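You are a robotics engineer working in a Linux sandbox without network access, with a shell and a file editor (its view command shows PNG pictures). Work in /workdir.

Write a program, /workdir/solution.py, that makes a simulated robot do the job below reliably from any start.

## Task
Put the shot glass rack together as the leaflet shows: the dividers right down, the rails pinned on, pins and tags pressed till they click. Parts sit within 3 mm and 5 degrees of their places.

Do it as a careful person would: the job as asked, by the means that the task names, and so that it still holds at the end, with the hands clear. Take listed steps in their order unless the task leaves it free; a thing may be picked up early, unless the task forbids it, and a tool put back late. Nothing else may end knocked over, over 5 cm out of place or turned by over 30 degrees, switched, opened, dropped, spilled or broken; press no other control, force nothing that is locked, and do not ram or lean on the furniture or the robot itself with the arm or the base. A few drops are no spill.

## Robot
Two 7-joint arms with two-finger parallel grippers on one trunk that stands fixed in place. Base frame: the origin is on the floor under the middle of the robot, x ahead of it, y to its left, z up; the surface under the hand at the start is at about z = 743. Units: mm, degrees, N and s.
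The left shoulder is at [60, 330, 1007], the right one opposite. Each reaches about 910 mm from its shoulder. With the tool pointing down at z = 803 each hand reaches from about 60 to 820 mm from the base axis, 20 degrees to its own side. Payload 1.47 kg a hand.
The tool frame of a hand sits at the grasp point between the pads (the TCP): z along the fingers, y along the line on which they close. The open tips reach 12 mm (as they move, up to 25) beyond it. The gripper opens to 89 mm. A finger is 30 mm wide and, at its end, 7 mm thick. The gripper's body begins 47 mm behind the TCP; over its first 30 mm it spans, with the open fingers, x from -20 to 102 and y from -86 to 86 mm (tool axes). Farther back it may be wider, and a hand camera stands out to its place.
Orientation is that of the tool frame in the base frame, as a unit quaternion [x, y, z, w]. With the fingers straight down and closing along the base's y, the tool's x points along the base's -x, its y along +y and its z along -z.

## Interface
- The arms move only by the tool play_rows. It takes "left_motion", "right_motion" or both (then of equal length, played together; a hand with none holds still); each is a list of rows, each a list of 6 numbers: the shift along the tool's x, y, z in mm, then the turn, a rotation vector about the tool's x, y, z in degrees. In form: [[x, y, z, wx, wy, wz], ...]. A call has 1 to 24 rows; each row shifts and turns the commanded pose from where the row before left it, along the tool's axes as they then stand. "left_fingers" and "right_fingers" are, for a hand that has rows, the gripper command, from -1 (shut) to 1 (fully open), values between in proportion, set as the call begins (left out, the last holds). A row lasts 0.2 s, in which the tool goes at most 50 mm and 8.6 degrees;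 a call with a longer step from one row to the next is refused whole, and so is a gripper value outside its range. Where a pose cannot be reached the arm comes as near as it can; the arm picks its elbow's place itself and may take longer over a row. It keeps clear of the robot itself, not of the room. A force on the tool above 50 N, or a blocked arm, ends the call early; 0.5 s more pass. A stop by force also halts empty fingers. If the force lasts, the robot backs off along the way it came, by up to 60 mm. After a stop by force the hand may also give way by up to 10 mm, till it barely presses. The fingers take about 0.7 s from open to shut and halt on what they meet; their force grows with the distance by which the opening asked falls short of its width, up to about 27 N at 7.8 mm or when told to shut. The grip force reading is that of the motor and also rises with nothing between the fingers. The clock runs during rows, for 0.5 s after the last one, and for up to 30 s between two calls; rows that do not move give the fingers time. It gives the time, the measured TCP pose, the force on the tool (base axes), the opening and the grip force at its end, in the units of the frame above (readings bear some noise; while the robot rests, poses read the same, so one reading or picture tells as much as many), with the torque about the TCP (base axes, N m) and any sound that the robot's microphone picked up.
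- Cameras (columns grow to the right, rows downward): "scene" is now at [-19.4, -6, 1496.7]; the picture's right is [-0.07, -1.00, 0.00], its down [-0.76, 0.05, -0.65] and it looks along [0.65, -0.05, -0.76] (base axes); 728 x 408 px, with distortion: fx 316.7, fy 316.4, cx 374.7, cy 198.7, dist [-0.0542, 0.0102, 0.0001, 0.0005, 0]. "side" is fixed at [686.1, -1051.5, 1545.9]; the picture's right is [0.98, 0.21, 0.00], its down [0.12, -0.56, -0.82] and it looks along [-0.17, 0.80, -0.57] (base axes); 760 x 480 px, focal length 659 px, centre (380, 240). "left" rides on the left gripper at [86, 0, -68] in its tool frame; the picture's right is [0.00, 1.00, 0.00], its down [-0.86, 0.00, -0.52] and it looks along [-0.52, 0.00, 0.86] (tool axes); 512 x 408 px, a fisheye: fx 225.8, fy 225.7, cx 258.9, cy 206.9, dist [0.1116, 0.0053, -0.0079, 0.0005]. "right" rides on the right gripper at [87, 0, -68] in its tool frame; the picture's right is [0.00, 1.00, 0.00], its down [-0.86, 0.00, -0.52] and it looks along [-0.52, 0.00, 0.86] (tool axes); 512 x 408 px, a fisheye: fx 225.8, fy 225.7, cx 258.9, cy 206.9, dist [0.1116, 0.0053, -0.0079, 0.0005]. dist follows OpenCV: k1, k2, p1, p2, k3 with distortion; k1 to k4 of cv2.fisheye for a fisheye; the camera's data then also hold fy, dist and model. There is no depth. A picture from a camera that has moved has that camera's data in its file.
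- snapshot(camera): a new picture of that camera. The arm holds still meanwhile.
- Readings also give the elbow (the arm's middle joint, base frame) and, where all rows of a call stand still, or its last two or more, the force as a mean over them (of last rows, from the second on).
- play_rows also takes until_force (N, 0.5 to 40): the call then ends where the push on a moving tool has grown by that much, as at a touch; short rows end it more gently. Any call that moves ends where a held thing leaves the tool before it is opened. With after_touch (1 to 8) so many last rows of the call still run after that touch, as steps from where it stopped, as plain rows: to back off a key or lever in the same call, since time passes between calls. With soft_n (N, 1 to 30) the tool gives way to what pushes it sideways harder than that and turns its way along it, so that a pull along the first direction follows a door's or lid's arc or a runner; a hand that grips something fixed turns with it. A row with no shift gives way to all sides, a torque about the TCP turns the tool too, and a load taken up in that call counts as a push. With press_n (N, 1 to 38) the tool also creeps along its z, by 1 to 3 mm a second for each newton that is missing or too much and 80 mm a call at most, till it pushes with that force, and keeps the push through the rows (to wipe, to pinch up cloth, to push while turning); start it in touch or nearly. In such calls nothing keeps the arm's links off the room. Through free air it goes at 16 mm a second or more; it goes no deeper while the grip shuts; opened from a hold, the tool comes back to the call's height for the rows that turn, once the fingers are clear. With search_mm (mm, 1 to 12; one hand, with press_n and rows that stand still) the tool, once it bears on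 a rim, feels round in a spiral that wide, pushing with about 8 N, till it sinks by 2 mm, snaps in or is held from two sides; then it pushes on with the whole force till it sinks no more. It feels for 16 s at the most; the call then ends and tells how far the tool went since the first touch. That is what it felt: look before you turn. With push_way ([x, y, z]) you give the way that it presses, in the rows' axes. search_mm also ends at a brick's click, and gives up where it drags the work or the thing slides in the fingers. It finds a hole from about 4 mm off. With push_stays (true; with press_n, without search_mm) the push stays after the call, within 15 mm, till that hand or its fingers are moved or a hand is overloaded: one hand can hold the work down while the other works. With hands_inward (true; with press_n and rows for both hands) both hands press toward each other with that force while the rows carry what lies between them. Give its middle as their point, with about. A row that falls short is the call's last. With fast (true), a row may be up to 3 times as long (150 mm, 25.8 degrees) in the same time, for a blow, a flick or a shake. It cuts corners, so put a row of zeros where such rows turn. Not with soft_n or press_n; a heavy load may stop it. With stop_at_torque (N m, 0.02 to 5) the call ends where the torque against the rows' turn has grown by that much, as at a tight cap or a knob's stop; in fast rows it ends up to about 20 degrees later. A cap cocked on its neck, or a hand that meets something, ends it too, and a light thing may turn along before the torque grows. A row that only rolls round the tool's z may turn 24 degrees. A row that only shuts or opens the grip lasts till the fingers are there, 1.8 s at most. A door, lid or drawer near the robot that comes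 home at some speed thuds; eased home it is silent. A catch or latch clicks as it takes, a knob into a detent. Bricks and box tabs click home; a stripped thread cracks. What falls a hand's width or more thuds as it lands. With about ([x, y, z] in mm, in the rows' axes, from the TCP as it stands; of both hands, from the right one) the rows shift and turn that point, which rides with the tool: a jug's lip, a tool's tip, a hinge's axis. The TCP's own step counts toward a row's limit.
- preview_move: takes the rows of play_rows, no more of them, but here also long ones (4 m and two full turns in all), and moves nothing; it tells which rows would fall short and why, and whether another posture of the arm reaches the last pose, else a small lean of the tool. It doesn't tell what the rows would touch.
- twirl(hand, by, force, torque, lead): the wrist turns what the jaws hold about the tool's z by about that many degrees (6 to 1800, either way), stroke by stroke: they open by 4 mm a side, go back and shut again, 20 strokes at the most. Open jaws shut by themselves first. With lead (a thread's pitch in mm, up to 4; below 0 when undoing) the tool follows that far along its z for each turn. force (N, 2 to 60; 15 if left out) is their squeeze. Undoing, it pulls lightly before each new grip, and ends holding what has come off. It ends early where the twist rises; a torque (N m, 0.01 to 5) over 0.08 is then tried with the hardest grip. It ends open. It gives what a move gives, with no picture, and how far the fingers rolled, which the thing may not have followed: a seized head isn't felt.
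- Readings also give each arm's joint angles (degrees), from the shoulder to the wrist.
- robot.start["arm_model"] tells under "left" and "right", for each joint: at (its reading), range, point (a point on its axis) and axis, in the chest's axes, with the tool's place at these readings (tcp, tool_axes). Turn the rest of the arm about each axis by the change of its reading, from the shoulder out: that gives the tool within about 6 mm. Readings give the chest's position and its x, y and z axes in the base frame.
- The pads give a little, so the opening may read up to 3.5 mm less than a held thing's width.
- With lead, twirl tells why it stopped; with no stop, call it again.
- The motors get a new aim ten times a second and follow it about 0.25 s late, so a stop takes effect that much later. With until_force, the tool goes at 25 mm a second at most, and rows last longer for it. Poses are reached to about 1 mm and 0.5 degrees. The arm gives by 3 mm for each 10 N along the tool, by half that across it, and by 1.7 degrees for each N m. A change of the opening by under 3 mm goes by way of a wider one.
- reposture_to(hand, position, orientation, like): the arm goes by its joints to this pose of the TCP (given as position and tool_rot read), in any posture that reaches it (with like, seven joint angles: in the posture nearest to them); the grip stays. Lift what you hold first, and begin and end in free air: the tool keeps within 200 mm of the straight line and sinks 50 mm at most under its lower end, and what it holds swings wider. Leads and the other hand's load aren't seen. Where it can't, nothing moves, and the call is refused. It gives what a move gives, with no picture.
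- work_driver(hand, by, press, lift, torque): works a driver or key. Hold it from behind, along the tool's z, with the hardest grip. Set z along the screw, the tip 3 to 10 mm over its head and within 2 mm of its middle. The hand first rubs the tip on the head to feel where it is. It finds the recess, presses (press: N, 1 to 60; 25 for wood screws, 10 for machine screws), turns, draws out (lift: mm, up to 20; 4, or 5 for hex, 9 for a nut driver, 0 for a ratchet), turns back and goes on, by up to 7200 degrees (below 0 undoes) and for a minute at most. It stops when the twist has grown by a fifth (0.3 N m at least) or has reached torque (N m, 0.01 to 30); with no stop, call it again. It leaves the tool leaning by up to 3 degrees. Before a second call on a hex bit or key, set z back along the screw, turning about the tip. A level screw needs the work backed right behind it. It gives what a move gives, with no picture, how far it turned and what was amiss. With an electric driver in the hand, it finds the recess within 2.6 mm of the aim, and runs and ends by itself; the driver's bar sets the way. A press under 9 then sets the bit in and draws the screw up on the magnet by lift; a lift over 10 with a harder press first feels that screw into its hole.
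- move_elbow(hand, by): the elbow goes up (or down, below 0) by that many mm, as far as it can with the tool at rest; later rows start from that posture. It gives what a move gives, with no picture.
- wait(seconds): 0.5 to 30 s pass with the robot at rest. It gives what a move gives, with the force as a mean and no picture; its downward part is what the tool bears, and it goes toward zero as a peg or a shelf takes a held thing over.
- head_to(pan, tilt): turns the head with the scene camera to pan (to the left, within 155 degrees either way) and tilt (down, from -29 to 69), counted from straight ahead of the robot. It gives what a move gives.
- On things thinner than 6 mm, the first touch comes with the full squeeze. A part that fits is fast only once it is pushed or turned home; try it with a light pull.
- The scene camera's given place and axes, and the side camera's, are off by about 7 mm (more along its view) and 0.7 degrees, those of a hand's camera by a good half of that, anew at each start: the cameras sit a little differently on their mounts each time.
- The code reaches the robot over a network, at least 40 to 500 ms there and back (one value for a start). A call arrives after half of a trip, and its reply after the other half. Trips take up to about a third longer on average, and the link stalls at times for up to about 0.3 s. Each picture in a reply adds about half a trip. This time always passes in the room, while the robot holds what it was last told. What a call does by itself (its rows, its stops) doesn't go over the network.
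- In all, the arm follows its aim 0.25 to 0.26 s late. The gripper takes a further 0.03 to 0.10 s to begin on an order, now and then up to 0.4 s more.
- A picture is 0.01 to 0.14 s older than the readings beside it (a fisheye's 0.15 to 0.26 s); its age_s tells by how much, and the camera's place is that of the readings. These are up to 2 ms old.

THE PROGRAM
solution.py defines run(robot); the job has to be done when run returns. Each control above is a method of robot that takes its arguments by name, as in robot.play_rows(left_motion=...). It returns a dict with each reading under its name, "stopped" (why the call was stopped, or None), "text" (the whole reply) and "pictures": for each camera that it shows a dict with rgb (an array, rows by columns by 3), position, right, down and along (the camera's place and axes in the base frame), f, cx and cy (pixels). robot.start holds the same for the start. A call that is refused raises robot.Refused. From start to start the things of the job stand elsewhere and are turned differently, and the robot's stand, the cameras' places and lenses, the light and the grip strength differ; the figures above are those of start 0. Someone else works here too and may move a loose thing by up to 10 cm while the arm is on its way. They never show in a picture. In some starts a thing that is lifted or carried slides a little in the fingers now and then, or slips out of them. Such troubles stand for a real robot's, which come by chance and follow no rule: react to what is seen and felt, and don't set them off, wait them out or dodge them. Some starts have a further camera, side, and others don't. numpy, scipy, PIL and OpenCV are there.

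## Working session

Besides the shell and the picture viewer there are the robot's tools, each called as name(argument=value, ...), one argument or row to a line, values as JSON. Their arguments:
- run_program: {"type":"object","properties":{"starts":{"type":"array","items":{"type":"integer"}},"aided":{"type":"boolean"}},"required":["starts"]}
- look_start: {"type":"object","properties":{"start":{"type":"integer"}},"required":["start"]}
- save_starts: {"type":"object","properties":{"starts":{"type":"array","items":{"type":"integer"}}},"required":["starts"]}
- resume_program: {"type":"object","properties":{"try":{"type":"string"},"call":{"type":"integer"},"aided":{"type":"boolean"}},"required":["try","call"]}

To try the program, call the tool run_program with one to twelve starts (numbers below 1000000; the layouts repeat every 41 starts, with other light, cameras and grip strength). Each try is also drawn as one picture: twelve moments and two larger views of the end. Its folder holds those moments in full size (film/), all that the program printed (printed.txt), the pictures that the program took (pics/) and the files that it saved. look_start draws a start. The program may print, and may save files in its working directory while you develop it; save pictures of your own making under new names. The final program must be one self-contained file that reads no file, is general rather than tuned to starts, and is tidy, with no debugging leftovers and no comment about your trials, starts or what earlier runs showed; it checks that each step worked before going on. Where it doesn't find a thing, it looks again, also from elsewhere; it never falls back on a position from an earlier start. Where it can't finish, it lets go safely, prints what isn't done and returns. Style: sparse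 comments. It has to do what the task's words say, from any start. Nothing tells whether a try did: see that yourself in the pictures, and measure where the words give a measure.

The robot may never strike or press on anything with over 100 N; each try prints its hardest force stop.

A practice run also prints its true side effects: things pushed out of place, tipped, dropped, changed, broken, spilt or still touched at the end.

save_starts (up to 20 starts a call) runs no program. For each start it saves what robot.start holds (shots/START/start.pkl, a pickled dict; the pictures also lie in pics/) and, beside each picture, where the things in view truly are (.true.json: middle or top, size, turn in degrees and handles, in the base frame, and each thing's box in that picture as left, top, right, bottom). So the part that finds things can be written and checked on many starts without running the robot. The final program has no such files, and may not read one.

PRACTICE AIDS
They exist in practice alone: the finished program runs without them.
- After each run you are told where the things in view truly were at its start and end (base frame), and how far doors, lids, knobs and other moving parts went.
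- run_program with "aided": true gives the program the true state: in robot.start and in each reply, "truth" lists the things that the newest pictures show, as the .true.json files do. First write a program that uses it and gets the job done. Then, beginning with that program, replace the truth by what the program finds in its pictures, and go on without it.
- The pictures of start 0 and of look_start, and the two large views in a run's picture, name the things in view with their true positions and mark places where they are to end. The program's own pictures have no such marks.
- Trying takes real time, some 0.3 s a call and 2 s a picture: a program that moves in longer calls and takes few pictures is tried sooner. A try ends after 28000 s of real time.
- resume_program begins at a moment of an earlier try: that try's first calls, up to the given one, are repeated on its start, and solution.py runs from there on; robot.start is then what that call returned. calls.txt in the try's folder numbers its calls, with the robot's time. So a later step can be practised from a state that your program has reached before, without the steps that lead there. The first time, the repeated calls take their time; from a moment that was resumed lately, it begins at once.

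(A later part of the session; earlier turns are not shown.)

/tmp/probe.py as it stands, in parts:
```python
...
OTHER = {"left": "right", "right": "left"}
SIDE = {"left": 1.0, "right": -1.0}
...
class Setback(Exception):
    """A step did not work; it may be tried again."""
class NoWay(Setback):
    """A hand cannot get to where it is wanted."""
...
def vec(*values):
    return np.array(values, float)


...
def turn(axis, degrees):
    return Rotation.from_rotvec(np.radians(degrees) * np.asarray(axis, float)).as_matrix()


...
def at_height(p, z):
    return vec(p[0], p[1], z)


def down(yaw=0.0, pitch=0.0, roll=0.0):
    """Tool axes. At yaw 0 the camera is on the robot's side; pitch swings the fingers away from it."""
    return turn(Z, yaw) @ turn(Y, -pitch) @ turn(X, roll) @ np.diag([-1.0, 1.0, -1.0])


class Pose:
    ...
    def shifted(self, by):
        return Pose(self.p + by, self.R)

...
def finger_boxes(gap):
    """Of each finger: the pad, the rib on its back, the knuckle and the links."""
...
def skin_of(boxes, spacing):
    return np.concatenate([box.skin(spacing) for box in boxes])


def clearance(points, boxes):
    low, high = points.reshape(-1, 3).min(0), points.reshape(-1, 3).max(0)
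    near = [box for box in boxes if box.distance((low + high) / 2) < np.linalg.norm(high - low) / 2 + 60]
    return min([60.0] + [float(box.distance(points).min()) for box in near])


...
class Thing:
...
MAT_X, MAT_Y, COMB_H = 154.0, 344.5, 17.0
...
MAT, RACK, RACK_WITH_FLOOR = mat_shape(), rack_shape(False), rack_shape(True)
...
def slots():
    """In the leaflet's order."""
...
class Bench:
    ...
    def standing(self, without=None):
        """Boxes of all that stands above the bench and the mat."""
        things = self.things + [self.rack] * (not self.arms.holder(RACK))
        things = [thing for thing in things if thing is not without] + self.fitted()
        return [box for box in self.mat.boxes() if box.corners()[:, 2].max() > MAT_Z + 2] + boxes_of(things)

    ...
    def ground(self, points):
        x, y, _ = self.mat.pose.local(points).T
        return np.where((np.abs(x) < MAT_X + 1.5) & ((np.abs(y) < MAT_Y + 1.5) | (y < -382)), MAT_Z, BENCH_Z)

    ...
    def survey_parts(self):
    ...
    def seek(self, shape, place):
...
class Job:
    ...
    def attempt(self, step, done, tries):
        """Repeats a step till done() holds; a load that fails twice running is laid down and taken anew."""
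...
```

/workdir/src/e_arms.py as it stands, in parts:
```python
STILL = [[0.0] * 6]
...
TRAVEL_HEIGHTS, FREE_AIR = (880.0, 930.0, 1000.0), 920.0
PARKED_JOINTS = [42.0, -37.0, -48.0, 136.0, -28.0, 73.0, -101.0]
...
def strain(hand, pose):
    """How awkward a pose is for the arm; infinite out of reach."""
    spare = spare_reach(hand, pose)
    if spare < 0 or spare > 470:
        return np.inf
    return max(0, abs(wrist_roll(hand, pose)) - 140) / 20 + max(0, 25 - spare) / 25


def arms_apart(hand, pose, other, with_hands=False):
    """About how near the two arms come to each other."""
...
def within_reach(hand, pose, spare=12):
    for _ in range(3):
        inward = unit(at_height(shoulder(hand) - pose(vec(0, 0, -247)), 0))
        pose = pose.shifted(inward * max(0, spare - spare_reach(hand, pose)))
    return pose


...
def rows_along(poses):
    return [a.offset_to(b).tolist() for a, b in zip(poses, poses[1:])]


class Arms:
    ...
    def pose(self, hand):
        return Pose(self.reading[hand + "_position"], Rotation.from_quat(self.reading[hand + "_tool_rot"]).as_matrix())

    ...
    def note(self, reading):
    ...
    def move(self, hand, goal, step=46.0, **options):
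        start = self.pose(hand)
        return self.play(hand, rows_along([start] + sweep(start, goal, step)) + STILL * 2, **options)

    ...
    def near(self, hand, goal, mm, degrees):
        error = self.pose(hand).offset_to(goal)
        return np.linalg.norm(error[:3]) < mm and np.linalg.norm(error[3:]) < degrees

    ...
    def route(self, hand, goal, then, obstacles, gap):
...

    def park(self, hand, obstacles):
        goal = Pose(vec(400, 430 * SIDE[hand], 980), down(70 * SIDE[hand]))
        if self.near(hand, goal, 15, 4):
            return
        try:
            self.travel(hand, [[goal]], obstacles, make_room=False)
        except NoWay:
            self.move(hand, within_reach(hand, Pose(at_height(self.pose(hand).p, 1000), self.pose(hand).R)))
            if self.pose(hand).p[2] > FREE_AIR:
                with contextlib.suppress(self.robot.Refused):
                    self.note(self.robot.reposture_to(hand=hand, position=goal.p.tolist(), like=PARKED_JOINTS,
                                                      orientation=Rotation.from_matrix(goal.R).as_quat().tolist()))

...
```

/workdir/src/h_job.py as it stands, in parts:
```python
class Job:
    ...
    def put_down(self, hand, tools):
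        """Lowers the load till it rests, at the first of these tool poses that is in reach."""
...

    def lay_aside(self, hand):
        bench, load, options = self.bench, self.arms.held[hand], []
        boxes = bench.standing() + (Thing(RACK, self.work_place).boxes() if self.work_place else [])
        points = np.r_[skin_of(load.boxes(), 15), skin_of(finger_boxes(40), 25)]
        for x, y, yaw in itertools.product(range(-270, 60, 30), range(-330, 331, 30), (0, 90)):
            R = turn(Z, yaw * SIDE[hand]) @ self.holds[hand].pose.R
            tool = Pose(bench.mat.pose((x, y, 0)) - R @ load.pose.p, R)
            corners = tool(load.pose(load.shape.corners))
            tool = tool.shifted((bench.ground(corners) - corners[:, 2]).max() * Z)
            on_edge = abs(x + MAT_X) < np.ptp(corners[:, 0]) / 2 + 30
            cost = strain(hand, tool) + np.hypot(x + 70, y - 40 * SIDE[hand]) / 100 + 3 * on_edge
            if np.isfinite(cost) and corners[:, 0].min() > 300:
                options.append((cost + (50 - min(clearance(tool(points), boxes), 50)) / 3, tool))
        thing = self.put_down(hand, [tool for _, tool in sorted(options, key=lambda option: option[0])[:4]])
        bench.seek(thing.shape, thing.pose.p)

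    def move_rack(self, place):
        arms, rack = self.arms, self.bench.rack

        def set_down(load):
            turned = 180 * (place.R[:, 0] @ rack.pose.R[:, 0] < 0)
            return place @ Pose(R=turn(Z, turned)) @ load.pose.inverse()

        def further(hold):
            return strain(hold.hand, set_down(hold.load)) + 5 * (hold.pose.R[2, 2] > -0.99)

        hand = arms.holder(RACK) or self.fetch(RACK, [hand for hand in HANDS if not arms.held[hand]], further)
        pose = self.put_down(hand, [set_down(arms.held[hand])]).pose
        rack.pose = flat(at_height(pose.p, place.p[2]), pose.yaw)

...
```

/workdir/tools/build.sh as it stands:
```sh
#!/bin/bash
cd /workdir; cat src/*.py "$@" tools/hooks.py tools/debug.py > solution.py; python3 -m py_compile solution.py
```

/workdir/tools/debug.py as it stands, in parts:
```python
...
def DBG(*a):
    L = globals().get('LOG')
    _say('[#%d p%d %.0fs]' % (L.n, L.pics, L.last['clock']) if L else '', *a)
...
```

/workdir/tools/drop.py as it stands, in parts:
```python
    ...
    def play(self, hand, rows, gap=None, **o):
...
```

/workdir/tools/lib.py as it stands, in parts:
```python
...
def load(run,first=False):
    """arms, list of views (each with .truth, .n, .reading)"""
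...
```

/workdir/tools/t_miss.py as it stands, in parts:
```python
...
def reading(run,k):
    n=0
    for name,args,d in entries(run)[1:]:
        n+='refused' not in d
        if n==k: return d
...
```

```bash
cd /workdir && cat tools/debug.py; ls runs/018_start56; head -c 1500 runs/018_start56/debug.txt; sed -n 1,400p src/g_bench.py
```

```text
# ---- development logger ----
import pickle as _pickle, time as _time, traceback as _tb, sys as _sys
np.set_printoptions(precision=1, suppress=True, linewidth=220)
_out = None
def _say(*a):
    global _out
    if _out is None: _out = open('debug.txt', 'w') if 'LOG' in globals() else _sys.stdout
    _print(*a, file=_out, flush=True)
_print = print
class _Log:
    def __init__(s, robot):
        s.r, s.Refused, s.start = robot, robot.Refused, robot.start
        s.f = open('replies.pkl', 'wb'); s.n = 0; s.t0 = _time.time(); s.last = robot.start; s.pics = 0
        s.put('start', {}, robot.start)
    def put(s, name, args, reply):
        d = dict(reply)
        if d.get('pictures'):
            d['pictures'] = {k: {**v, 'rgb': cv2.imencode('.png', v['rgb'])[1]} for k, v in d['pictures'].items()}
        _pickle.dump((name, args, d), s.f); s.f.flush()
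    def __getattr__(s, name):
        def call(**args):
            try: reply = getattr(s.r, name)(**args)
            except s.Refused as e:
                s.put(name, args, {'refused': str(e)}); _say('   . REFUSED', name, str(e)[:200]); raise
            s.n += 1; s.put(name, args, reply); s.pics += name == 'snapshot'
            if name == 'preview_move' and 'fall short' in reply['text']: _say('   . preview', reply['text'][:260].replace('\n', ' '))
            if 'left_position' in reply:
                s.last = reply
                if reply['stopped'] or reply.get('heard'):
                    h = 'left' if 'left_motion' in args else 'right'
                    _say('   . #%d' % s.n, h, reply[h + '_position'], 'F', reply[h + '_ft_force'], 'gap', reply[h + '_finger_gap'], (reply['stopped'] or '')[:90], reply.get('heard') or '')
            return reply
        return call
def DBG(*a):
    L = globals().get('LOG')
    _say('[#%d p%d %.0fs]' % (L.n, L.pics, L.last['clock']) if L else '', *a)
def fmt(P): return '%s yaw %.1f tilt %.1f' % (np.round(P.p, 1), P.yaw, angle(P.R[:, 2], Z))
_run = run
def run(robot):
    global LOG
    LOG = _Log(robot)
    for _f in globals().get('_hooks', []): _f()
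    try: _run(LOG)
    except Exception: _tb.print_exc(file=_sys.stdout)
    print('END calls %d pics %d clock %.0f real %.0f cpu %.0f' % (LOG.n, LOG.pics, LOG.last['clock'], _time.time() - LOG.t0, _time.process_time()))
calls.txt
debug.txt
film
film.png
fits.pkl
pics
printed.txt
replies.pkl
solution.py
[#6 p2 6s]   park right
[#11 p3 13s]   search rack 1 1s
[#11 p3 13s]       rack q0.86 [669.5 -13.7 741.6] yaw 3.9 tilt 0.2 | err [ 7. -3. -1.] y-176 t0
[#24 p6 35s]   park left
[#41 p10 59s] calibrated [663.3 -10.9 742.9] yaw 4.2 tilt 0.0 [array([ 1.3, -4.3, -4.7,  0.2,  0.3, -0.2]), array([ 0.3,  4.3, -0.2,  0.1,  0.3, -0.3])]
[#41 p10 59s]   search mat 1 2s
[#41 p10 59s]       mat q0.78 [668.3 -30.3 743. ] yaw 0.2 tilt 0.0 
[#62 p16 99s]   search rail 2 2s
[#62 p16 99s]       rail q0.88 [ 682.8 -212.9  749.8] yaw 1.4 tilt 0.2 | err [1. 0. 1.] y1 t0
[#62 p16 99s]       rail q0.87 [ 673.1 -283.9  749.7] yaw 175.9 tilt 0.2 | err [1. 0. 1.] y-4 t0
[#62 p16 99s]   search pin 4 10s
[#62 p16 99s]       pin q0.93 [ 653.6 -371.7  752.4] yaw -95.1 tilt 89.4 | err [2. 0. 0.] y-94 t90
[#62 p16 99s]       pin q0.91 [ 561.8 -344.7  753.1] yaw 82.2 tilt 91.0 | err [1. 0. 1.] y82 t90
[#62 p16 99s]       pin q0.77 [ 759.  -355.8  753.3] yaw -89.9 tilt 90.2 | err [1. 0. 1.] y-90 t90
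[#62 p16 99s]       pin q0.55 [ 595.  -366.   751.1] yaw 30.9 tilt 78.1 | err [1. 0. 1.] y-52 t77
[#62 p16 99s]   search tag 2 5s
[#62 p16 99s]       tag q0.92 [ 807.8 -342.   756.2] yaw 118.4 tilt 1.2 | err [1. 1. 1.] y28 t0
[#62 p16 99s]       tag q0.85 [ 863.6 -311.3  753.6] yaw 171.7 tilt 0.9 | err [1. 1. 2.] y-98 t0
[#78 p21 142s]   search long divider 2 10s
[#78 p21 142s]       long divider q0.83 [669.5 145.3 770.3] yaw 0.1 tilt 0.3 | err [0. 0. 0.] y0 t0
[#78 p21 142s]       long divider q0.73 [669.4 181.2

class Slot:
    """A place in the rack. Its part goes in by depth; for the last stroke of that it may be pushed with force."""

    def __init__(self, shape, place, yaw, depth, stroke, force):
        self.shape, self.pose = shape, flat(place, yaw)
        self.depth, self.stroke, self.force = depth, stroke, force
        self.latches = shape in (PIN, TAG)
        self.pressed = self.done = False


def slots():
    """In the leaflet's order."""
    corners = list(itertools.product((-POST_Y, POST_Y), (-POST_X, POST_X)))
    return ([Slot(LONG, (0, y, FLOOR + PLATE_H), 0, 55, 48, 10) for y in (-30, 30)]
            + [Slot(SHORT, (x, 0, FLOOR + PLATE_H), 90, 55, 48, 10) for x in (0, -60, 60)]
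            + [Slot(RAIL, (0, y, RACK_H + RAIL_H), 0, 0, 7, 3) for y in (-POST_Y, POST_Y)]
            + [Slot(PIN, (x, y, RACK_H + 2 * RAIL_H - 6.5), 0, 25, 11.5, 18) for y, x in corners]
            + [Slot(TAG, (x, 0, RACK_H - 2), 90, 14.5, 11, 6) for x in (WALL / 2 - RACK_L, RACK_L - WALL / 2)])


# Where each kind of part is sought first, from the mat's middle, and how far round that.
AREAS = {LONG: ((0, 200), (160, 170)), SHORT: ((0, 250), (160, 170)), RAIL: ((0, -190), (200, 160)),
         PIN: ((-80, -270), (300, 240)), TAG: ((130, -300), (230, 180))}
RESTING, ASKEW = (4, 4, 0.7, 1, 1, 6), (4, 4, 5, 5, 4, 3)


class Bench:
    """What lies where, kept up to date with the hands' cameras."""

    def __init__(self, arms):
        self.arms, self.slots = arms, slots()
        self.mat = self.rack = None
        self.things, self.doubtful = [], []
        self.lost_at = {}

    def loose(self, shape):
        return [thing for thing in self.things + [self.rack] if thing.shape is shape]

    def placed(self, slot):
        return Thing(slot.shape, self.rack.pose @ slot.pose)

    def fitted(self):
        return [self.placed(slot) for slot in self.slots if slot.done]

    def standing(self, without=None):
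        """Boxes of all that stands above the bench and the mat."""
        things = self.things + [self.rack] * (not self.arms.holder(RACK))
        things = [thing for thing in things if thing is not without] + self.fitted()
        return [box for box in self.mat.boxes() if box.corners()[:, 2].max() > MAT_Z + 2] + boxes_of(things)

    def obstacles(self):
        if self.mat is None:
            return [Box.span((200, 1000), (-900, 900), (600, 815)), Box(Pose((887, 20, 871), turn(Y, 36)), (4, 900, 166))]
        return self.standing() + [BENCH.moved(Pose((0, 0, MAT_Z - BENCH_Z)))]

    def ground(self, points):
        x, y, _ = self.mat.pose.local(points).T
        return np.where((np.abs(x) < MAT_X + 1.5) & ((np.abs(y) < MAT_Y + 1.5) | (y < -382)), MAT_Z, BENCH_Z)

    def footing(self, points):
        """The ground, or the rack's floor."""
        return self.ground(points) + FLOOR * (np.abs(self.rack.pose.local(points))[..., :2] < (RACK_L, RACK_W)).all(-1)

    def look_from(self, hand, poses):
        self.arms.travel(hand, [[pose] for pose in poses], self.obstacles(), None if self.arms.held[hand] else 89)
        return self.arms.look(hand)

    def look_at(self, hand, target, yaw, distance):
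        poses = [outlook(hand, target, yaw * SIDE[hand] + by, distance + more) for by, more in ((0, 0), (25, 30), (-25, 30))]
        return self.look_from(hand, poses)

    def look_round(self, place, distance=220):
        free = [hand for hand in HANDS if not self.arms.held[hand]] or HANDS
        hand = min(free, key=lambda hand: np.linalg.norm(place - shoulder(hand)))
        views = []
        for yaw in (160, 75, -10):
            with contextlib.suppress(Setback):
                views.append(self.look_at(hand, at_height(place, MAT_Z + 15), yaw, distance))
        if len(views) < 2:
            raise Setback("no good view of the bench")
        return views

    def survey_rack(self):
        """Finds the rack and the mat, and checks the cameras on the rack's mesh."""
        overview = [self.look_from(hand, [Pose(vec(400, y * SIDE[hand], 1010), down()) for y in (210, 260)]) for hand in HANDS]
        centre, views, rack = meshes(overview, vec(630, 30, 0), (200, 250)), [], None
        for hand in HANDS:
            self.arms.park(OTHER[hand], self.obstacles())
            for yaw, distance, aside in ((0, 215, 45), (90, 190, -45), (170, 215, -50), (235, 205, 45)):
                target = at_height(centre, MAT_Z + 32) + aside * level(SIDE[hand] * (yaw + 90))
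                views.append(self.look_at(hand, target, yaw, distance))
                if rack is None:
                    centre = meshes(views[-1:], centre, (130, 130))
                    found = search(views[-1:], RACK, centre, (50, 50), floors=(MAT_Z - 4, MAT_Z, MAT_Z + 4))
                    if found and found[0].quality > 0.7:
                        rack, centre = found[0], found[0].pose.p
        if rack is None:
            raise Setback("the rack is not in sight")
        self.rack = Thing(RACK, calibrate(views, rack.pose))
        found = search(overview, MAT, at_height(self.rack.pose.p, 0), (130, 130), self.rack.boxes())
        if not found or found[0].quality < FAINT:
            raise Setback("the mat is not in sight")
        self.mat = found[0]

    def survey_parts(self):
        stations = {"right": ((130, -300, 170), (130, -300, 20), (0, -270, 90), (-130, -300, 170), (-130, -260, 10),
                              (-250, -150, 80)),
                    "left": ((0, 280, 220), (0, 190, 165), (0, 200, 90), (0, 210, 15), (0, 280, -35))}
        for hand, shapes in (("right", (RAIL, PIN, TAG)), ("left", (LONG, SHORT))):
            views = []
            for x, y, yaw in stations[hand]:
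                with contextlib.suppress(Setback):
                    views.append(self.look_at(hand, self.mat.pose((x, y, 15)), yaw, 240))
            if hand == "right":
                self.mat = fit(views, self.mat, self.rack.boxes())
            for shape in shapes:
                centre, half = AREAS[shape]
                self.take_stock(views, shape, self.mat.pose((*centre, 0)), half)

    def take_stock(self, views, shape, centre, half, least=FAINT, ledges=()):
        """Renews what is known of this kind of part within half of centre; it may also lie on ledges of these heights."""
        self.things = [thing for thing in self.things
                       if thing.shape is not shape or (np.abs(thing.pose.p - centre)[:2] > half).any()]
        known = [thing for thing in self.things + self.fitted() + self.arms.loads() if thing.shape is shape]
        wanted = sum(slot.shape is shape for slot in self.slots) - len(known)
        floors = (BENCH_Z + 1.5, MAT_Z + 2) if shape in (PIN, TAG) else (MAT_Z - 1,)
        hiding = self.standing() + boxes_of(self.arms.loads())
        for thing in search(views, shape, centre, half, hiding, floors + ledges, wanted, known) if wanted > 0 and views else ():
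            if shape not in (PIN, TAG) and 0.2 < thing.quality < CLEAR:
                thing = refit(best_views(views, thing.pose.p, hiding) or views, thing, hiding, ASKEW, thing.pose)
            if thing.quality > FAINT and apart(thing, known):
                (self.things if thing.quality > least else self.doubtful).append(thing)
                known.append(thing)

    def seek(self, shape, place):
        if shape is RACK:
            return self.seek_rack(place)
        views = self.look_round(place, 220 if shape in (PIN, TAG) else 250)
        ledges = (MAT_Z + COMB_H,) * (shape in (LONG, SHORT, RAIL))
        if np.linalg.norm((place - self.rack.pose.p)[:2]) < 220:
            with contextlib.suppress(RackMoved):
                self.locate_rack(views)
            ledges += (BENCH_Z + RACK_H, BENCH_Z + RACK_H + 2 * RAIL_H)
        self.take_stock(views, shape, place, (140, 140), CLEAR, ledges)

    def seek_dropped(self):
        while self.arms.dropped:
            thing = self.arms.dropped.pop()
            self.lost_at[thing.shape] = thing.pose.p
            self.seek(thing.shape, thing.pose.p)

    def lodged(self, slot):
        """A part that has fallen into the slot and stands there, if any."""
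        place = self.placed(slot).pose.p
        return next((thing for thing in self.things + self.doubtful if thing.shape is slot.shape
                     and thing.pose.R[2, 2] > 0.95 and (np.abs(thing.pose.p - place) < (6, 6, 16)).all()), None)

    def hunt(self, shape):
        """Looks all over the bench for a missing part, beginning where one was lost or where such parts lie."""
        first = self.lost_at.pop(shape, self.mat.pose((*AREAS[shape][0], 0)))
        grid = self.mat.pose([(x, y, 0) for x in (-260, -60, 130) for y in (-380, -140, 100, 340)])
        self.doubtful = []
        for place in [first] + sorted(grid, key=lambda place: np.linalg.norm(place - first)):
            with contextlib.suppress(Setback):
                self.seek(shape, place)
            if self.loose(shape):
                return
        if not self.doubtful:
            raise Unfinished(f"no {shape.name} is to be found")
        self.things.append(max(self.doubtful, key=lambda thing: thing.quality))

    def as_built(self):
        """The rack's shape with the parts that are in it."""
        shape = copy.copy(RACK)
        shape.yaws = np.arange(-180, 180, 1.5)
        for part in (Thing(slot.shape, slot.pose) for slot in self.slots if slot.done):
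            shape.boxes = shape.boxes + part.boxes()
            if part.shape in (LONG, SHORT):
                marks = part.shape.marks @ part.pose.R.T
                marks[:, 0] += part.pose.p
                shape.marks = np.concatenate([shape.marks, marks])
            if part.shape is RAIL:
                box = part.boxes()[0]
                shape.marks = shape.marks[box.distance(shape.marks[:, 0]) > 3]
                shape.clues = [(mask, points[box.distance(points) > 1], weight) for mask, points, weight in shape.clues]
            if part.shape in (LONG, SHORT, RAIL):
                line = part.pose(np.outer(np.linspace(-1, 1, 15), part.shape.boxes[0].half[0] * X))
                shape.clues = shape.clues + [(part.shape.colour, line * (1, 1, 0) + (RACK_H - 2) * Z, 0.15)]
        return shape

    def locate_rack(self, views):
        pose = self.rack.pose
        pose = flat(at_height(pose.p, self.ground(pose(RACK.corners)).mean()), pose.yaw)
        rack = refit(views, Thing(self.as_built(), pose), boxes_of(self.arms.loads()), (3, 3, 0.3, 0.1, 0.1, 2), pose)
        if rack.quality < 0.5:
            raise RackMoved("the rack is not where it was")
        self.rack.pose = rack.pose

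    def seek_rack(self, first):
        found = []
        for place in (first, vec(self.mat.pose.p[0] - 190, 0, MAT_Z), self.mat.pose(-60 * X)):
            found += search(self.look_round(place, 250), self.as_built(), place, (130, 130), floors=(BENCH_Z, MAT_Z))
            if found and found[-1].quality > CLEAR:
                break
        best = max(found, key=lambda thing: thing.quality, default=None)
        if best is None or best.quality < 0.5:
            raise Setback("the rack is not in sight")
        self.rack.pose = best.pose @ Pose(R=turn(Z, 180 * (best.pose.R[:, 0] @ self.rack.pose.R[:, 0] < 0)))

    def check_rack(self):
        """Measures the empty rack with no faith in its lying flat."""
        views = self.look_round(self.rack.pose.p, 250)
        found = refit(views, self.rack, (), (3, 3, 4, 2.5, 2.5, 2), self.rack.pose)
        if found.quality < 0.5:
            raise RackMoved("the rack is not where it was put")
        self.rack.pose = found.pose

    def rack_is_propped(self):
        feet = self.rack.pose(RACK.corners * (1, 1, 0))
        return (feet[:, 2] - self.ground(feet)).max() > 5

    def recheck(self, thing, view):
        """Tells whether a lying thing is still about where it was seen, and if so corrects its pose."""
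        found = refit([view], thing, self.standing(thing) + boxes_of(self.arms.loads()), RESTING, Pose(thing.pose.p))
        moved = np.linalg.norm(found.pose(thing.shape.corners) - thing.pose(thing.shape.corners), axis=1).max()
        if found.quality < min(CLEAR, thing.quality - 0.08) or moved > 5:
            return False
        thing.pose, thing.quality = found.pose, found.quality
        return True

    def misplacement(self, slot, views):
        """The part at a slot as the views show it, and whether it sits in its place."""
        others = [self.placed(other) for other in self.slots if other.done and other is not slot]
        place = self.placed(slot)
        spread = (0.2, 0.5, 2, 0.5, 1, 0.3) if slot.shape in (LONG, SHORT) else (2, 2, 2, 1.5, 1.5, 1.5)
        found = refit(views, place, boxes_of(others + [self.rack]), spread, place.pose)
        limits = (3.5, 3.5, 3, 8, 8, 20) if slot.latches else (3.5, 3.5, 2.5, 3, 2, 2)
        return found, found.quality > (0.3 if slot.shape is LONG else FAINT) and (np.abs(place.pose.offset_to(found.pose)) < limits).all()
```

```bash
cd /workdir && cat > tools/t_twist.py <<'E'
import pickle,sys,glob,numpy as np
for d in sorted(glob.glob(sys.argv[1])):
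    f=open(d+'/replies.pkl','rb'); n=0; state={'left':'','right':''}; out=[]
    while True:
        try: name,args,r=pickle.load(f)
        except EOFError: break
        if 'refused' in r: continue
        n+=1
        if 'left_joint angles' not in r: continue
        for h in state:
            j=np.array(r[h+'_joint angles'])
            s=('F' if j[5]<0 else '')+''.join(str(i+1) for i in (0,2,4) if abs(j[i])>150)
            if s!=state[h]:
                out.append('%d%s:%s(g%.0f)'%(n,h[0],s or 'ok',r[h+'_finger_gap'])); state[h]=s
    print(d[5:],n,' '.join(out))
E
python tools/t_twist.py 'runs/018_*'; python tools/t_twist.py 'runs/015_*'
```

```text
018_start33 825 232r:3(g89) 235r:ok(g89) 237r:3(g89) 245r:ok(g89) 314r:13(g17) 316r:3(g89) 342r:ok(g89) 376r:3(g89) 389r:ok(g35) 403r:3(g19) 411r:ok(g33) 431l:3(g89) 481l:ok(g32) 572r:F(g8) 584r:ok(g22) 602r:3(g89) 605r:ok(g24) 657r:1(g53) 670r:ok(g37) 687r:3(g23) 697r:ok(g8) 716l:1(g18) 720r:3(g89) 736r:1(g26) 749r:ok(g10) 751l:ok(g88) 763r:1(g26) 774r:13(g10) 776l:3(g88) 779r:ok(g10) 789r:3(g89) 792r:ok(g26) 806r:3(g10) 808r:ok(g10) 810l:ok(g88) 822l:3(g88)
018_start39 545 59l:1(g89) 62l:ok(g89) 79l:1(g89) 110l:ok(g18) 122l:1(g19) 135l:ok(g3) 139l:1(g89) 145l:ok(g89) 165l:1(g3) 176l:ok(g19) 195l:1(g89) 198l:ok(g89) 231l:1(g89) 234l:ok(g89) 240l:1(g19) 243l:ok(g19)
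018_start55 719 496l:3(g89) 498l:1(g89) 501l:ok(g89)
018_start56 1091 18l:3(g89) 20l:ok(g89) 22l:3(g89) 24l:ok(g89) 26l:3(g89) 28l:ok(g89) 30r:1(g89) 45r:ok(g89) 47r:13(g89) 49r:1(g89) 51r:13(g89) 53r:1(g89) 56r:ok(g89) 196l:3(g89) 213l:ok(g18) 402r:F(g0) 406r:ok(g89) 428r:F(g0) 432r:ok(g89) 461r:F(g0) 467r:ok(g89) 569l:1(g0) 573l:ok(g24) 607l:3(g89) 647r:3(g89) 650r:ok(g24) 665l:ok(g32) 717r:3(g89) 720r:ok(g24) 764r:3(g89) 767r:ok(g89) 791r:3(g89) 797r:ok(g89) 811l:3(g8) 823l:ok(g22) 833l:3(g89) 849r:1(g34) 862r:13(g18) 864r:ok(g18) 876r:3(g88) 879r:ok(g24) 901r:3(g89) 904r:ok(g23) 918l:ok(g32) 949r:1(g26) 960r:13(g11) 962r:ok(g11) 976r:1(g46) 987r:13(g30) 989r:ok(g30) 1029r:3(g89) 1032r:ok(g46)
018_start57 900 406r:F(g17) 415r:1(g2) 431r:ok(g35) 435r:1(g35) 436r:ok(g35) 443r:1(g19) 456r:ok(g35) 497r:13(g8) 499r:ok(g8)
018_start58 807 31r:1(g89) 46r:ok(g89) 48r:13(g89) 50r:ok(g89) 52r:13(g89) 54r:1(g89) 57r:ok(g89) 329r:13(g0) 331r:ok(g89) 426r:1(g24) 446r:ok(g89) 449r:13(g89) 451r:1(g24) 462r:ok(g8) 495r:1(g18) 504r:ok(g8) 507l:3(g32) 523r:1(g18) 534r:13(g8) 536r:ok(g8) 538l:1(g32) 562l:ok(g32) 583r:1(g88) 586r:ok(g88) 702l:1(g18) 716r:1(g46) 728r:13(g30) 730r:ok(g30) 732l:ok(g89) 744r:1(g46) 754r:13(g32) 758r:ok(g32) 763r:3(g45) 765r:ok(g88) 768r:3(g88) 774r:ok(g26) 802l:13(g89) 804l:3(g89)
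018_start59 933 13l:13(g89) 15l:1(g89) 27l:ok(g89) 72l:13(g89) 74l:ok(g89) 83l:1(g4) 85l:ok(g4) 398r:3(g19) 411r:ok(g33) 428r:3(g89) 434r:ok(g89) 446l:3(g19) 450r:3(g89) 456l:ok(g33) 462r:ok(g34) 588l:3(g89) 591l:ok(g24) 602l:3(g8) 613l:ok(g22) 666l:3(g18) 670l:ok(g18) 705r:3(g51) 707r:ok(g51) 732l:3(g0) 734l:ok(g89) 737l:3(g89) 743l:ok(g24) 773r:3(g18) 775r:ok(g18) 777l:1(g88) 788l:ok(g88) 792l:13(g88) 794l:1(g88) 807r:3(g32) 809r:ok(g32) 811l:ok(g88) 817l:3(g88) 820l:ok(g88) 826l:3(g88) 829l:ok(g34) 847r:3(g88) 859r:ok(g46) 896r:1(g46) 907r:13(g30) 909r:3(g30) 911r:ok(g30)
018_start60 562 63l:1(g89) 66l:ok(g89) 108l:1(g18) 112l:ok(g3) 117l:1(g3) 139l:ok(g19) 324r:3(g89) 327r:ok(g89) 333r:3(g89) 339r:ok(g89) 374r:3(g70) 377r:ok(g70) 424r:3(g89) 430r:ok(g89) 526l:3(g88) 541l:ok(g88) 549r:3(g17) 551r:ok(g17)
018_start61 914 378r:F(g17) 386r:ok(g3) 473l:3(g89) 482l:ok(g89) 493l:3(g35) 496l:ok(g35) 642l:1(g88) 644l:ok(g32) 811l:1(g89) 836l:13(g89) 838l:ok(g89)
018_start62 1434 17l:3(g89) 19l:ok(g89) 146l:1(g18) 148l:ok(g19) 161l:3(g3) 165r:3(g89) 175l:ok(g17) 215r:ok(g89) 220r:3(g89) 245l:1(g89) 248l:ok(g89) 270r:ok(g89) 390r:3(g19) 402r:ok(g33) 474r:13(g18) 476r:ok(g18) 541r:1(g24) 547r:ok(g89) 553r:13(g89) 555r:ok(g18) 595r:3(g89) 604r:ok(g24) 640r:1(g89) 657r:ok(g24) 730r:3(g18) 732r:ok(g18) 760r:13(g11) 762r:3(g11) 769r:ok(g89) 784r:1(g46) 796r:13(g30) 798r:ok(g30) 816r:3(g89) 822r:ok(g89) 863r:13(g89) 865r:ok(g89) 871r:13(g89) 873r:1(g89) 880r:ok(g89) 883r:13(g89) 885r:ok(g89) 891r:3(g89) 893r:13(g89) 896r:ok(g89) 994r:13(g89) 996r:ok(g89) 1002r:13(g89) 1004r:1(g89) 1011r:ok(g89) 1014r:13(g89) 1016r:ok(g89) 1022r:3(g89) 1024r:13(g89) 1028r:ok(g89) 1037r:13(g89) 1039r:3(g89) 1043r:ok(g89) 1046r:3(g89) 1049r:ok(g89) 1087r:13(g89) 1089r:ok(g89) 1095r:13(g89) 1097r:1(g89)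 1104r:ok(g89) 1107r:13(g89) 1109r:ok(g89) 1115r:3(g89) 1117r:13(g89) 1121r:ok(g89) 1130r:13(g89) 1132r:ok(g89) 1139r:3(g89) 1142r:ok(g89)
018_start63 931 23l:3(g89) 25l:ok(g89) 67l:3(g89) 70l:ok(g89) 671l:3(g89) 727l:ok(g32)
018_start64 884 15l:1(g89) 24l:ok(g89) 70l:13(g89) 72l:ok(g89) 89l:1(g4) 95l:ok(g89) 708r:3(g89) 711r:ok(g89) 772r:3(g18) 776r:ok(g18) 779l:1(g88) 792r:1(g26) 803r:13(g10) 805r:ok(g10) 808l:ok(g88) 831r:13(g10) 836r:3(g10) 839l:13(g88) 841r:ok(g0) 843l:ok(g88) 846l:3(g88) 852l:ok(g26) 869r:3(g89) 883r:ok(g89)
015_start19 607 305l:1(g89) 332l:ok(g89) 471l:3(g32) 481l:1(g88) 503l:ok(g8)
015_start23 826 90l:1(g4) 96l:ok(g89) 489r:3(g89) 497r:ok(g89) 529r:3(g33) 539r:ok(g18) 544r:3(g18) 548r:ok(g32) 553r:3(g88) 559r:ok(g88) 587r:3(g18) 596r:ok(g18) 622r:3(g18) 632r:ok(g18) 725r:3(g88) 731r:ok(g88) 745r:3(g88) 753r:ok(g88) 757r:3(g88) 763r:ok(g88) 787r:3(g88) 790r:ok(g88)
015_start26 599 496r:3(g8) 498r:ok(g8) 529r:1(g26) 540r:13(g10) 542r:ok(g10) 557r:1(g26) 568r:13(g10) 573r:ok(g10)
015_start27 693 378l:1(g18) 408l:ok(g32)
015_start28 560 89l:1(g18) 91l:3(g18) 102l:1(g20) 116l:ok(g3) 122l:1(g3) 139l:ok(g19) 162l:1(g3) 165l:ok(g17) 190l:1(g3) 200l:ok(g19) 216l:1(g3) 233l:ok(g19) 420r:13(g8) 422r:ok(g8) 497r:1(g46) 508r:13(g30) 510r:3(g30) 515r:ok(g30) 549r:3(g44) 551r:ok(g89)
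015_start29 541 25r:1(g89) 39r:ok(g89) 41r:13(g89) 43r:1(g89) 46r:ok(g89) 61l:1(g89) 64l:ok(g89) 93l:1(g89) 100l:ok(g89) 103l:1(g19) 113l:ok(g3) 122l:1(g3) 130l:ok(g19) 153l:1(g2) 156l:ok(g16) 180l:1(g3) 190l:ok(g19) 205l:1(g3) 220l:ok(g19) 388r:F(g8) 399r:ok(g22) 485l:3(g88) 511l:ok(g88) 515l:13(g88) 517l:ok(g89)
015_start3 396 105l:1(g19) 113l:ok(g3) 117l:1(g3) 148l:ok(g54) 199l:1(g3) 212l:ok(g19) 228l:1(g3) 247l:ok(g19) 269l:1(g89) 272l:ok(g89) 287l:1(g89) 290l:ok(g89) 297l:1(g89) 300l:ok(g89) 306l:1(g89) 316l:ok(g89)
015_start30 553 16l:3(g89) 20l:ok(g89) 25l:3(g89) 27l:ok(g89) 72l:3(g89) 75l:ok(g89)
015_start31 602 74l:1(g19) 92l:ok(g18) 125l:1(g3) 152l:ok(g19) 169l:1(g3) 173l:ok(g17) 197l:1(g3) 210l:ok(g20) 224l:1(g3) 243l:ok(g19)
015_start33 808 
015_start34 636 
015_start46 817 23l:3(g89) 25l:ok(g89) 59l:1(g89) 62l:ok(g89) 68l:3(g89) 71l:ok(g89)
```

```bash
cd /workdir && cat tools/skip.py tools/drop.py tools/p.py && cat > /tmp/e1.py <<'E'
exec(open('/workdir/tools/p.py').read())
s=open('/workdir/src/e_arms.py').read()
i=s.index("    def park(self, hand, obstacles):")
s=s[:i]+'''    def go(self, hand, options, obstacles, gap=None):
        """Goes to the first pose of the first option whose poses are all in reach; gives that option's index, if any."""
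        if self.reading[hand + "_elbow"][2] < 1150:
            with contextlib.suppress(self.robot.Refused):
                self.note(self.robot.move_elbow(hand=hand, by=200))
        for index, (goal, *then) in enumerate(options):
            poses = self.route(hand, goal, then, obstacles, gap)
            if poses:
                if not self.play(hand, rows_along([self.pose(hand)] + poses) + STILL * 3, gap):
                    raise Setback(f"the {hand} hand was stopped on its way: {self.reading['stopped']}")
                if self.near(hand, goal, 15, 4):
                    return index
        return None

    def reposture(self, hand, goal):
        """Goes by the joints, into the usual posture or, where a load rules that out, into any."""
        place = {"position": goal.p.tolist(), "orientation": Rotation.from_matrix(goal.R).as_quat().tolist()}
        for posture in ({"like": PARKED_JOINTS}, {}):
            with contextlib.suppress(self.robot.Refused):
                self.note(self.robot.reposture_to(hand=hand, **place, **posture))
                return

    def park(self, hand, obstacles):
        goal = Pose(vec(400, 430 * SIDE[hand], 980), down(70 * SIDE[hand]))
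        if not self.near(hand, goal, 15, 4) and self.go(hand, [[goal]], obstacles) is None:
            self.move(hand, within_reach(hand, Pose(at_height(self.pose(hand).p, 1000), self.pose(hand).R)))
        wound_up = np.abs(np.subtract(self.reading[hand + "_joint angles"], PARKED_JOINTS)).max() > 110
        if self.pose(hand).p[2] > FREE_AIR and (wound_up or not self.near(hand, goal, 15, 4)):
            self.reposture(hand, goal)

    def travel(self, hand, options, obstacles, gap=None, make_room=True):
        """Like go, but parks the other hand and then this one where that is needed."""
        # A wrist bent the other way soon meets its stops, and with a load it can't be turned back.
        if self.reading[hand + "_joint angles"][5] < 0 and not self.held[hand]:
            self.park(hand, obstacles)
        crowded = any(arms_apart(hand, poses[-1], self.pose(OTHER[hand]), True) < 130 for poses in options[:2])
        for parked in (None, OTHER[hand], hand)[int(crowded):] if make_room else [None]:
            if parked:
                self.park(parked, obstacles)
            index = self.go(hand, options, obstacles, gap)
            if index is not None:
                return index
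        raise NoWay(f"the {hand} hand finds no way to where it is needed")
'''
open('/workdir/src/e_arms.py','w').write(s)
s=open('/workdir/src/h_job.py').read()
i=s.index("    def lay_aside(self, hand):"); j=s.index("    def move_rack(self, place):")
s=s[:i]+'''    def free_places(self, hand, turns, near):
        """The best tool poses, turned in one of these ways, at which the load can be laid down."""
        bench, load, options = self.bench, self.arms.held[hand], []
        boxes = bench.standing() + (Thing(RACK, self.work_place).boxes() if self.work_place else [])
        points = np.r_[skin_of(load.boxes(), 15), skin_of(finger_boxes(40), 25)]
        for x, y, R in itertools.product(range(-270, 60, 30), range(-330, 331, 30), turns):
            place = bench.mat.pose((x, y, 0))
            tool = Pose(place - R @ load.pose.p, R)
            corners = tool(load.pose(load.shape.corners))
            tool = tool.shifted((bench.ground(corners) - corners[:, 2]).max() * Z)
            on_edge = abs(x + MAT_X) < np.ptp(corners[:, 0]) / 2 + 30
            cost = strain(hand, tool) + np.linalg.norm((place - near)[:2]) / 100 + 3 * on_edge
            if np.isfinite(cost) and corners[:, 0].min() > 300:
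                options.append((cost + (50 - min(clearance(tool(points), boxes), 50)) / 3, tool))
        return [tool for _, tool in sorted(options, key=lambda option: option[0])[:4]]

    def lay_aside(self, hand):
        """Lays the load down as it was taken up, or failing that as it is held."""
        turns = [turn(Z, yaw * SIDE[hand]) @ self.holds[hand].pose.R for yaw in (0, 90)]
        try:
            thing = self.put_down(hand, self.free_places(hand, turns, self.bench.mat.pose((-70, 40 * SIDE[hand], 0))))
        except NoWay:
            tool = self.arms.pose(hand)
            thing = self.put_down(hand, self.free_places(hand, [tool.R], tool.p))
        self.bench.seek(thing.shape, thing.pose.p)

'''+s[j:]
open('/workdir/src/h_job.py','w').write(s)
E
python /tmp/e1.py && cat > tools/wind.py <<'E'

# ---- dev: force a flipped wrist before the hand takes a pin or tag ----
_old_travel = Arms.travel
_wound = collections.Counter()
def _travel(self, hand, options, obstacles, gap=None, make_room=True):
    import inspect
    who = inspect.stack()[2].function
    if who in ('pick', 'pass_on') and not self.held[hand] and _wound[hand] < 2 and _wound['n'] % 3 == 0:
        goal = Pose(vec(465, 300 * SIDE[hand], 1000), down(95 * SIDE[hand]))
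        self.park(OTHER[hand], obstacles) if who == 'pick' else None
        self.go(hand, [[goal]], obstacles)
        try:
            self.note(self.robot.reposture_to(hand=hand, position=goal.p.tolist(), like=[[173.8, -12.3, -172.4, 95.8, -175.4, -67.8, 94.8], [50., 22., -66., 97., -152., -72., 73.]][_wound['n'] % 2],
                                              orientation=Rotation.from_matrix(goal.R).as_quat().tolist()))
        except self.robot.Refused: pass
        _wound['n'] += 1
        index = self.go(hand, options, obstacles, gap)
        DBG('WOUND', hand, who, index, self.reading[hand + '_joint angles'])
        if index is not None:
            _wound[hand] += self.reading[hand + '_joint angles'][5] < 0
            return index
        _wound['n'] = 3 * (_wound['n'] // 3 + 1)
    elif who in ('pick', 'pass_on') and not self.held[hand]:
        _wound['n'] += 1
    return _old_travel(self, hand, options, obstacles, gap, make_room)
_old_fill = Job.fill
def _fill(self):
    if next(s for s in self.bench.slots if not s.done).latches: Arms.travel = _travel
    return _old_fill(self)
Job.fill = _fill
_old_rep = Arms.reposture
def _rep(self, hand, goal):
    j = self.reading[hand + '_joint angles']; _old_rep(self, hand, goal)
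    DBG('REPOSTURE', hand, bool(self.held[hand]), j, '->', self.reading[hand + '_joint angles'])
Arms.reposture = _rep
E
tools/build.sh tools/skip.py tools/wind.py && echo built
```

```text
def _work(self):
    bench = self.bench
    self.attempt(bench.survey_rack, lambda: bench.mat is not None, 4)
    bench.survey_parts()
    self.attempt(self.carry_rack, lambda: self.work_place and np.linalg.norm(bench.rack.pose.p - self.work_place.p) < 30, 5)
    for i in (5, 6, 7, 8, 9, 10, 11, 12):
        slot = bench.slots[i]
        with contextlib.suppress(Unfinished):
            self.attempt(lambda: self.fill(slot), lambda: slot.done, 4)
Job.work = _work

# ---- drop test: lets parts fall on the way ----
def _drops(kinds, last):
    import random
    old_pick, old_play, old_work = Job.pick, Arms.play, Job.work
    state = dict(count=None, dropped=set(), rng=None)
    def pick(self, hold, sure):
        if state['rng'] is None: state['rng'] = random.Random(int(1000 * self.bench.rack.pose.yaw) + int(self.bench.mat.pose.p[1] * 100))
        k = next(i for i, s in enumerate(self.bench.slots) if not s.done)
        state['count'] = None
        if hold.thing.shape in kinds and k not in state['dropped'] and state['rng'].random() < 0.5:
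            state['count'] = state['rng'].choice([2, 4, 5, 7, 9, 11, 13, 15, 17, 19, 21, 23]); state['dropped'].add(k); state['hand'] = hold.hand
        return old_pick(self, hold, sure)
    def play(self, hand, rows, gap=None, **o):
        if state['count'] is not None and self.held[hand] and not o:
            moving = [i for i, r in enumerate(rows) if np.linalg.norm(r[:3]) > 5]
            if len(moving) > state['count']:
                cut = moving[state['count']] + 1; state['count'] = None
                old_play(self, hand, rows[:cut], gap)
                DBG('DROP', self.held[hand].shape.name, self.pose(hand).p)
                old_play(self, hand, STILL * 4, self.gap(hand) + 8)
                old_play(self, hand, STILL * 6, 0)
                return old_play(self, hand, rows[cut:] + STILL, gap)
            state['count'] -= len(moving)
        return old_play(self, hand, rows, gap, **o)
    def work(self):
        bench = self.bench
        self.attempt(bench.survey_rack, lambda: bench.mat is not None, 4)
        bench.survey_parts()
        self.rack_home = bench.rack.pose
        self.attempt(self.carry_rack, self.rack_is_ready, 9)
        for count in range(1, last + 1):
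            self.attempt(self.fill, lambda: all(slot.done for slot in bench.slots[:count]), 12)
    Job.pick, Arms.play, Job.work = pick, play, work
_drops((LONG, SHORT, RAIL, PIN, TAG), 13)
def _limit():
    import time
    t0, old = time.time(), Job.fill
    def fill(self):
        if time.time() - t0 > 3900: raise Unfinished('dev time limit')
        return old(self)
    Job.fill = fill
_limit()
import re
def sub(f, a, b, n=1):
    p='/workdir/src/'+f; s=open(p).read()
    assert s.count(a)>=1, (f, a)
    assert n==0 or s.count(a)==n, (f, a, s.count(a))
    open(p,'w').write(s.replace(a,b))
built
```

```bash
cd /workdir && cat > tools/skip.py <<'E'

def _work(self):
    bench = self.bench
    self.attempt(bench.survey_rack, lambda: bench.mat is not None, 4)
    bench.survey_parts()
    self.rack_home = bench.rack.pose
    self.attempt(self.carry_rack, self.rack_is_ready, 9)
    bench.slots = bench.slots[5:]
    for count in range(1, len(bench.slots) + 1):
        self.attempt(self.fill, lambda: all(slot.done for slot in bench.slots[:count]), 12)
Job.work = _work
E
tools/build.sh tools/skip.py tools/wind.py && echo built
```

```text
built
```

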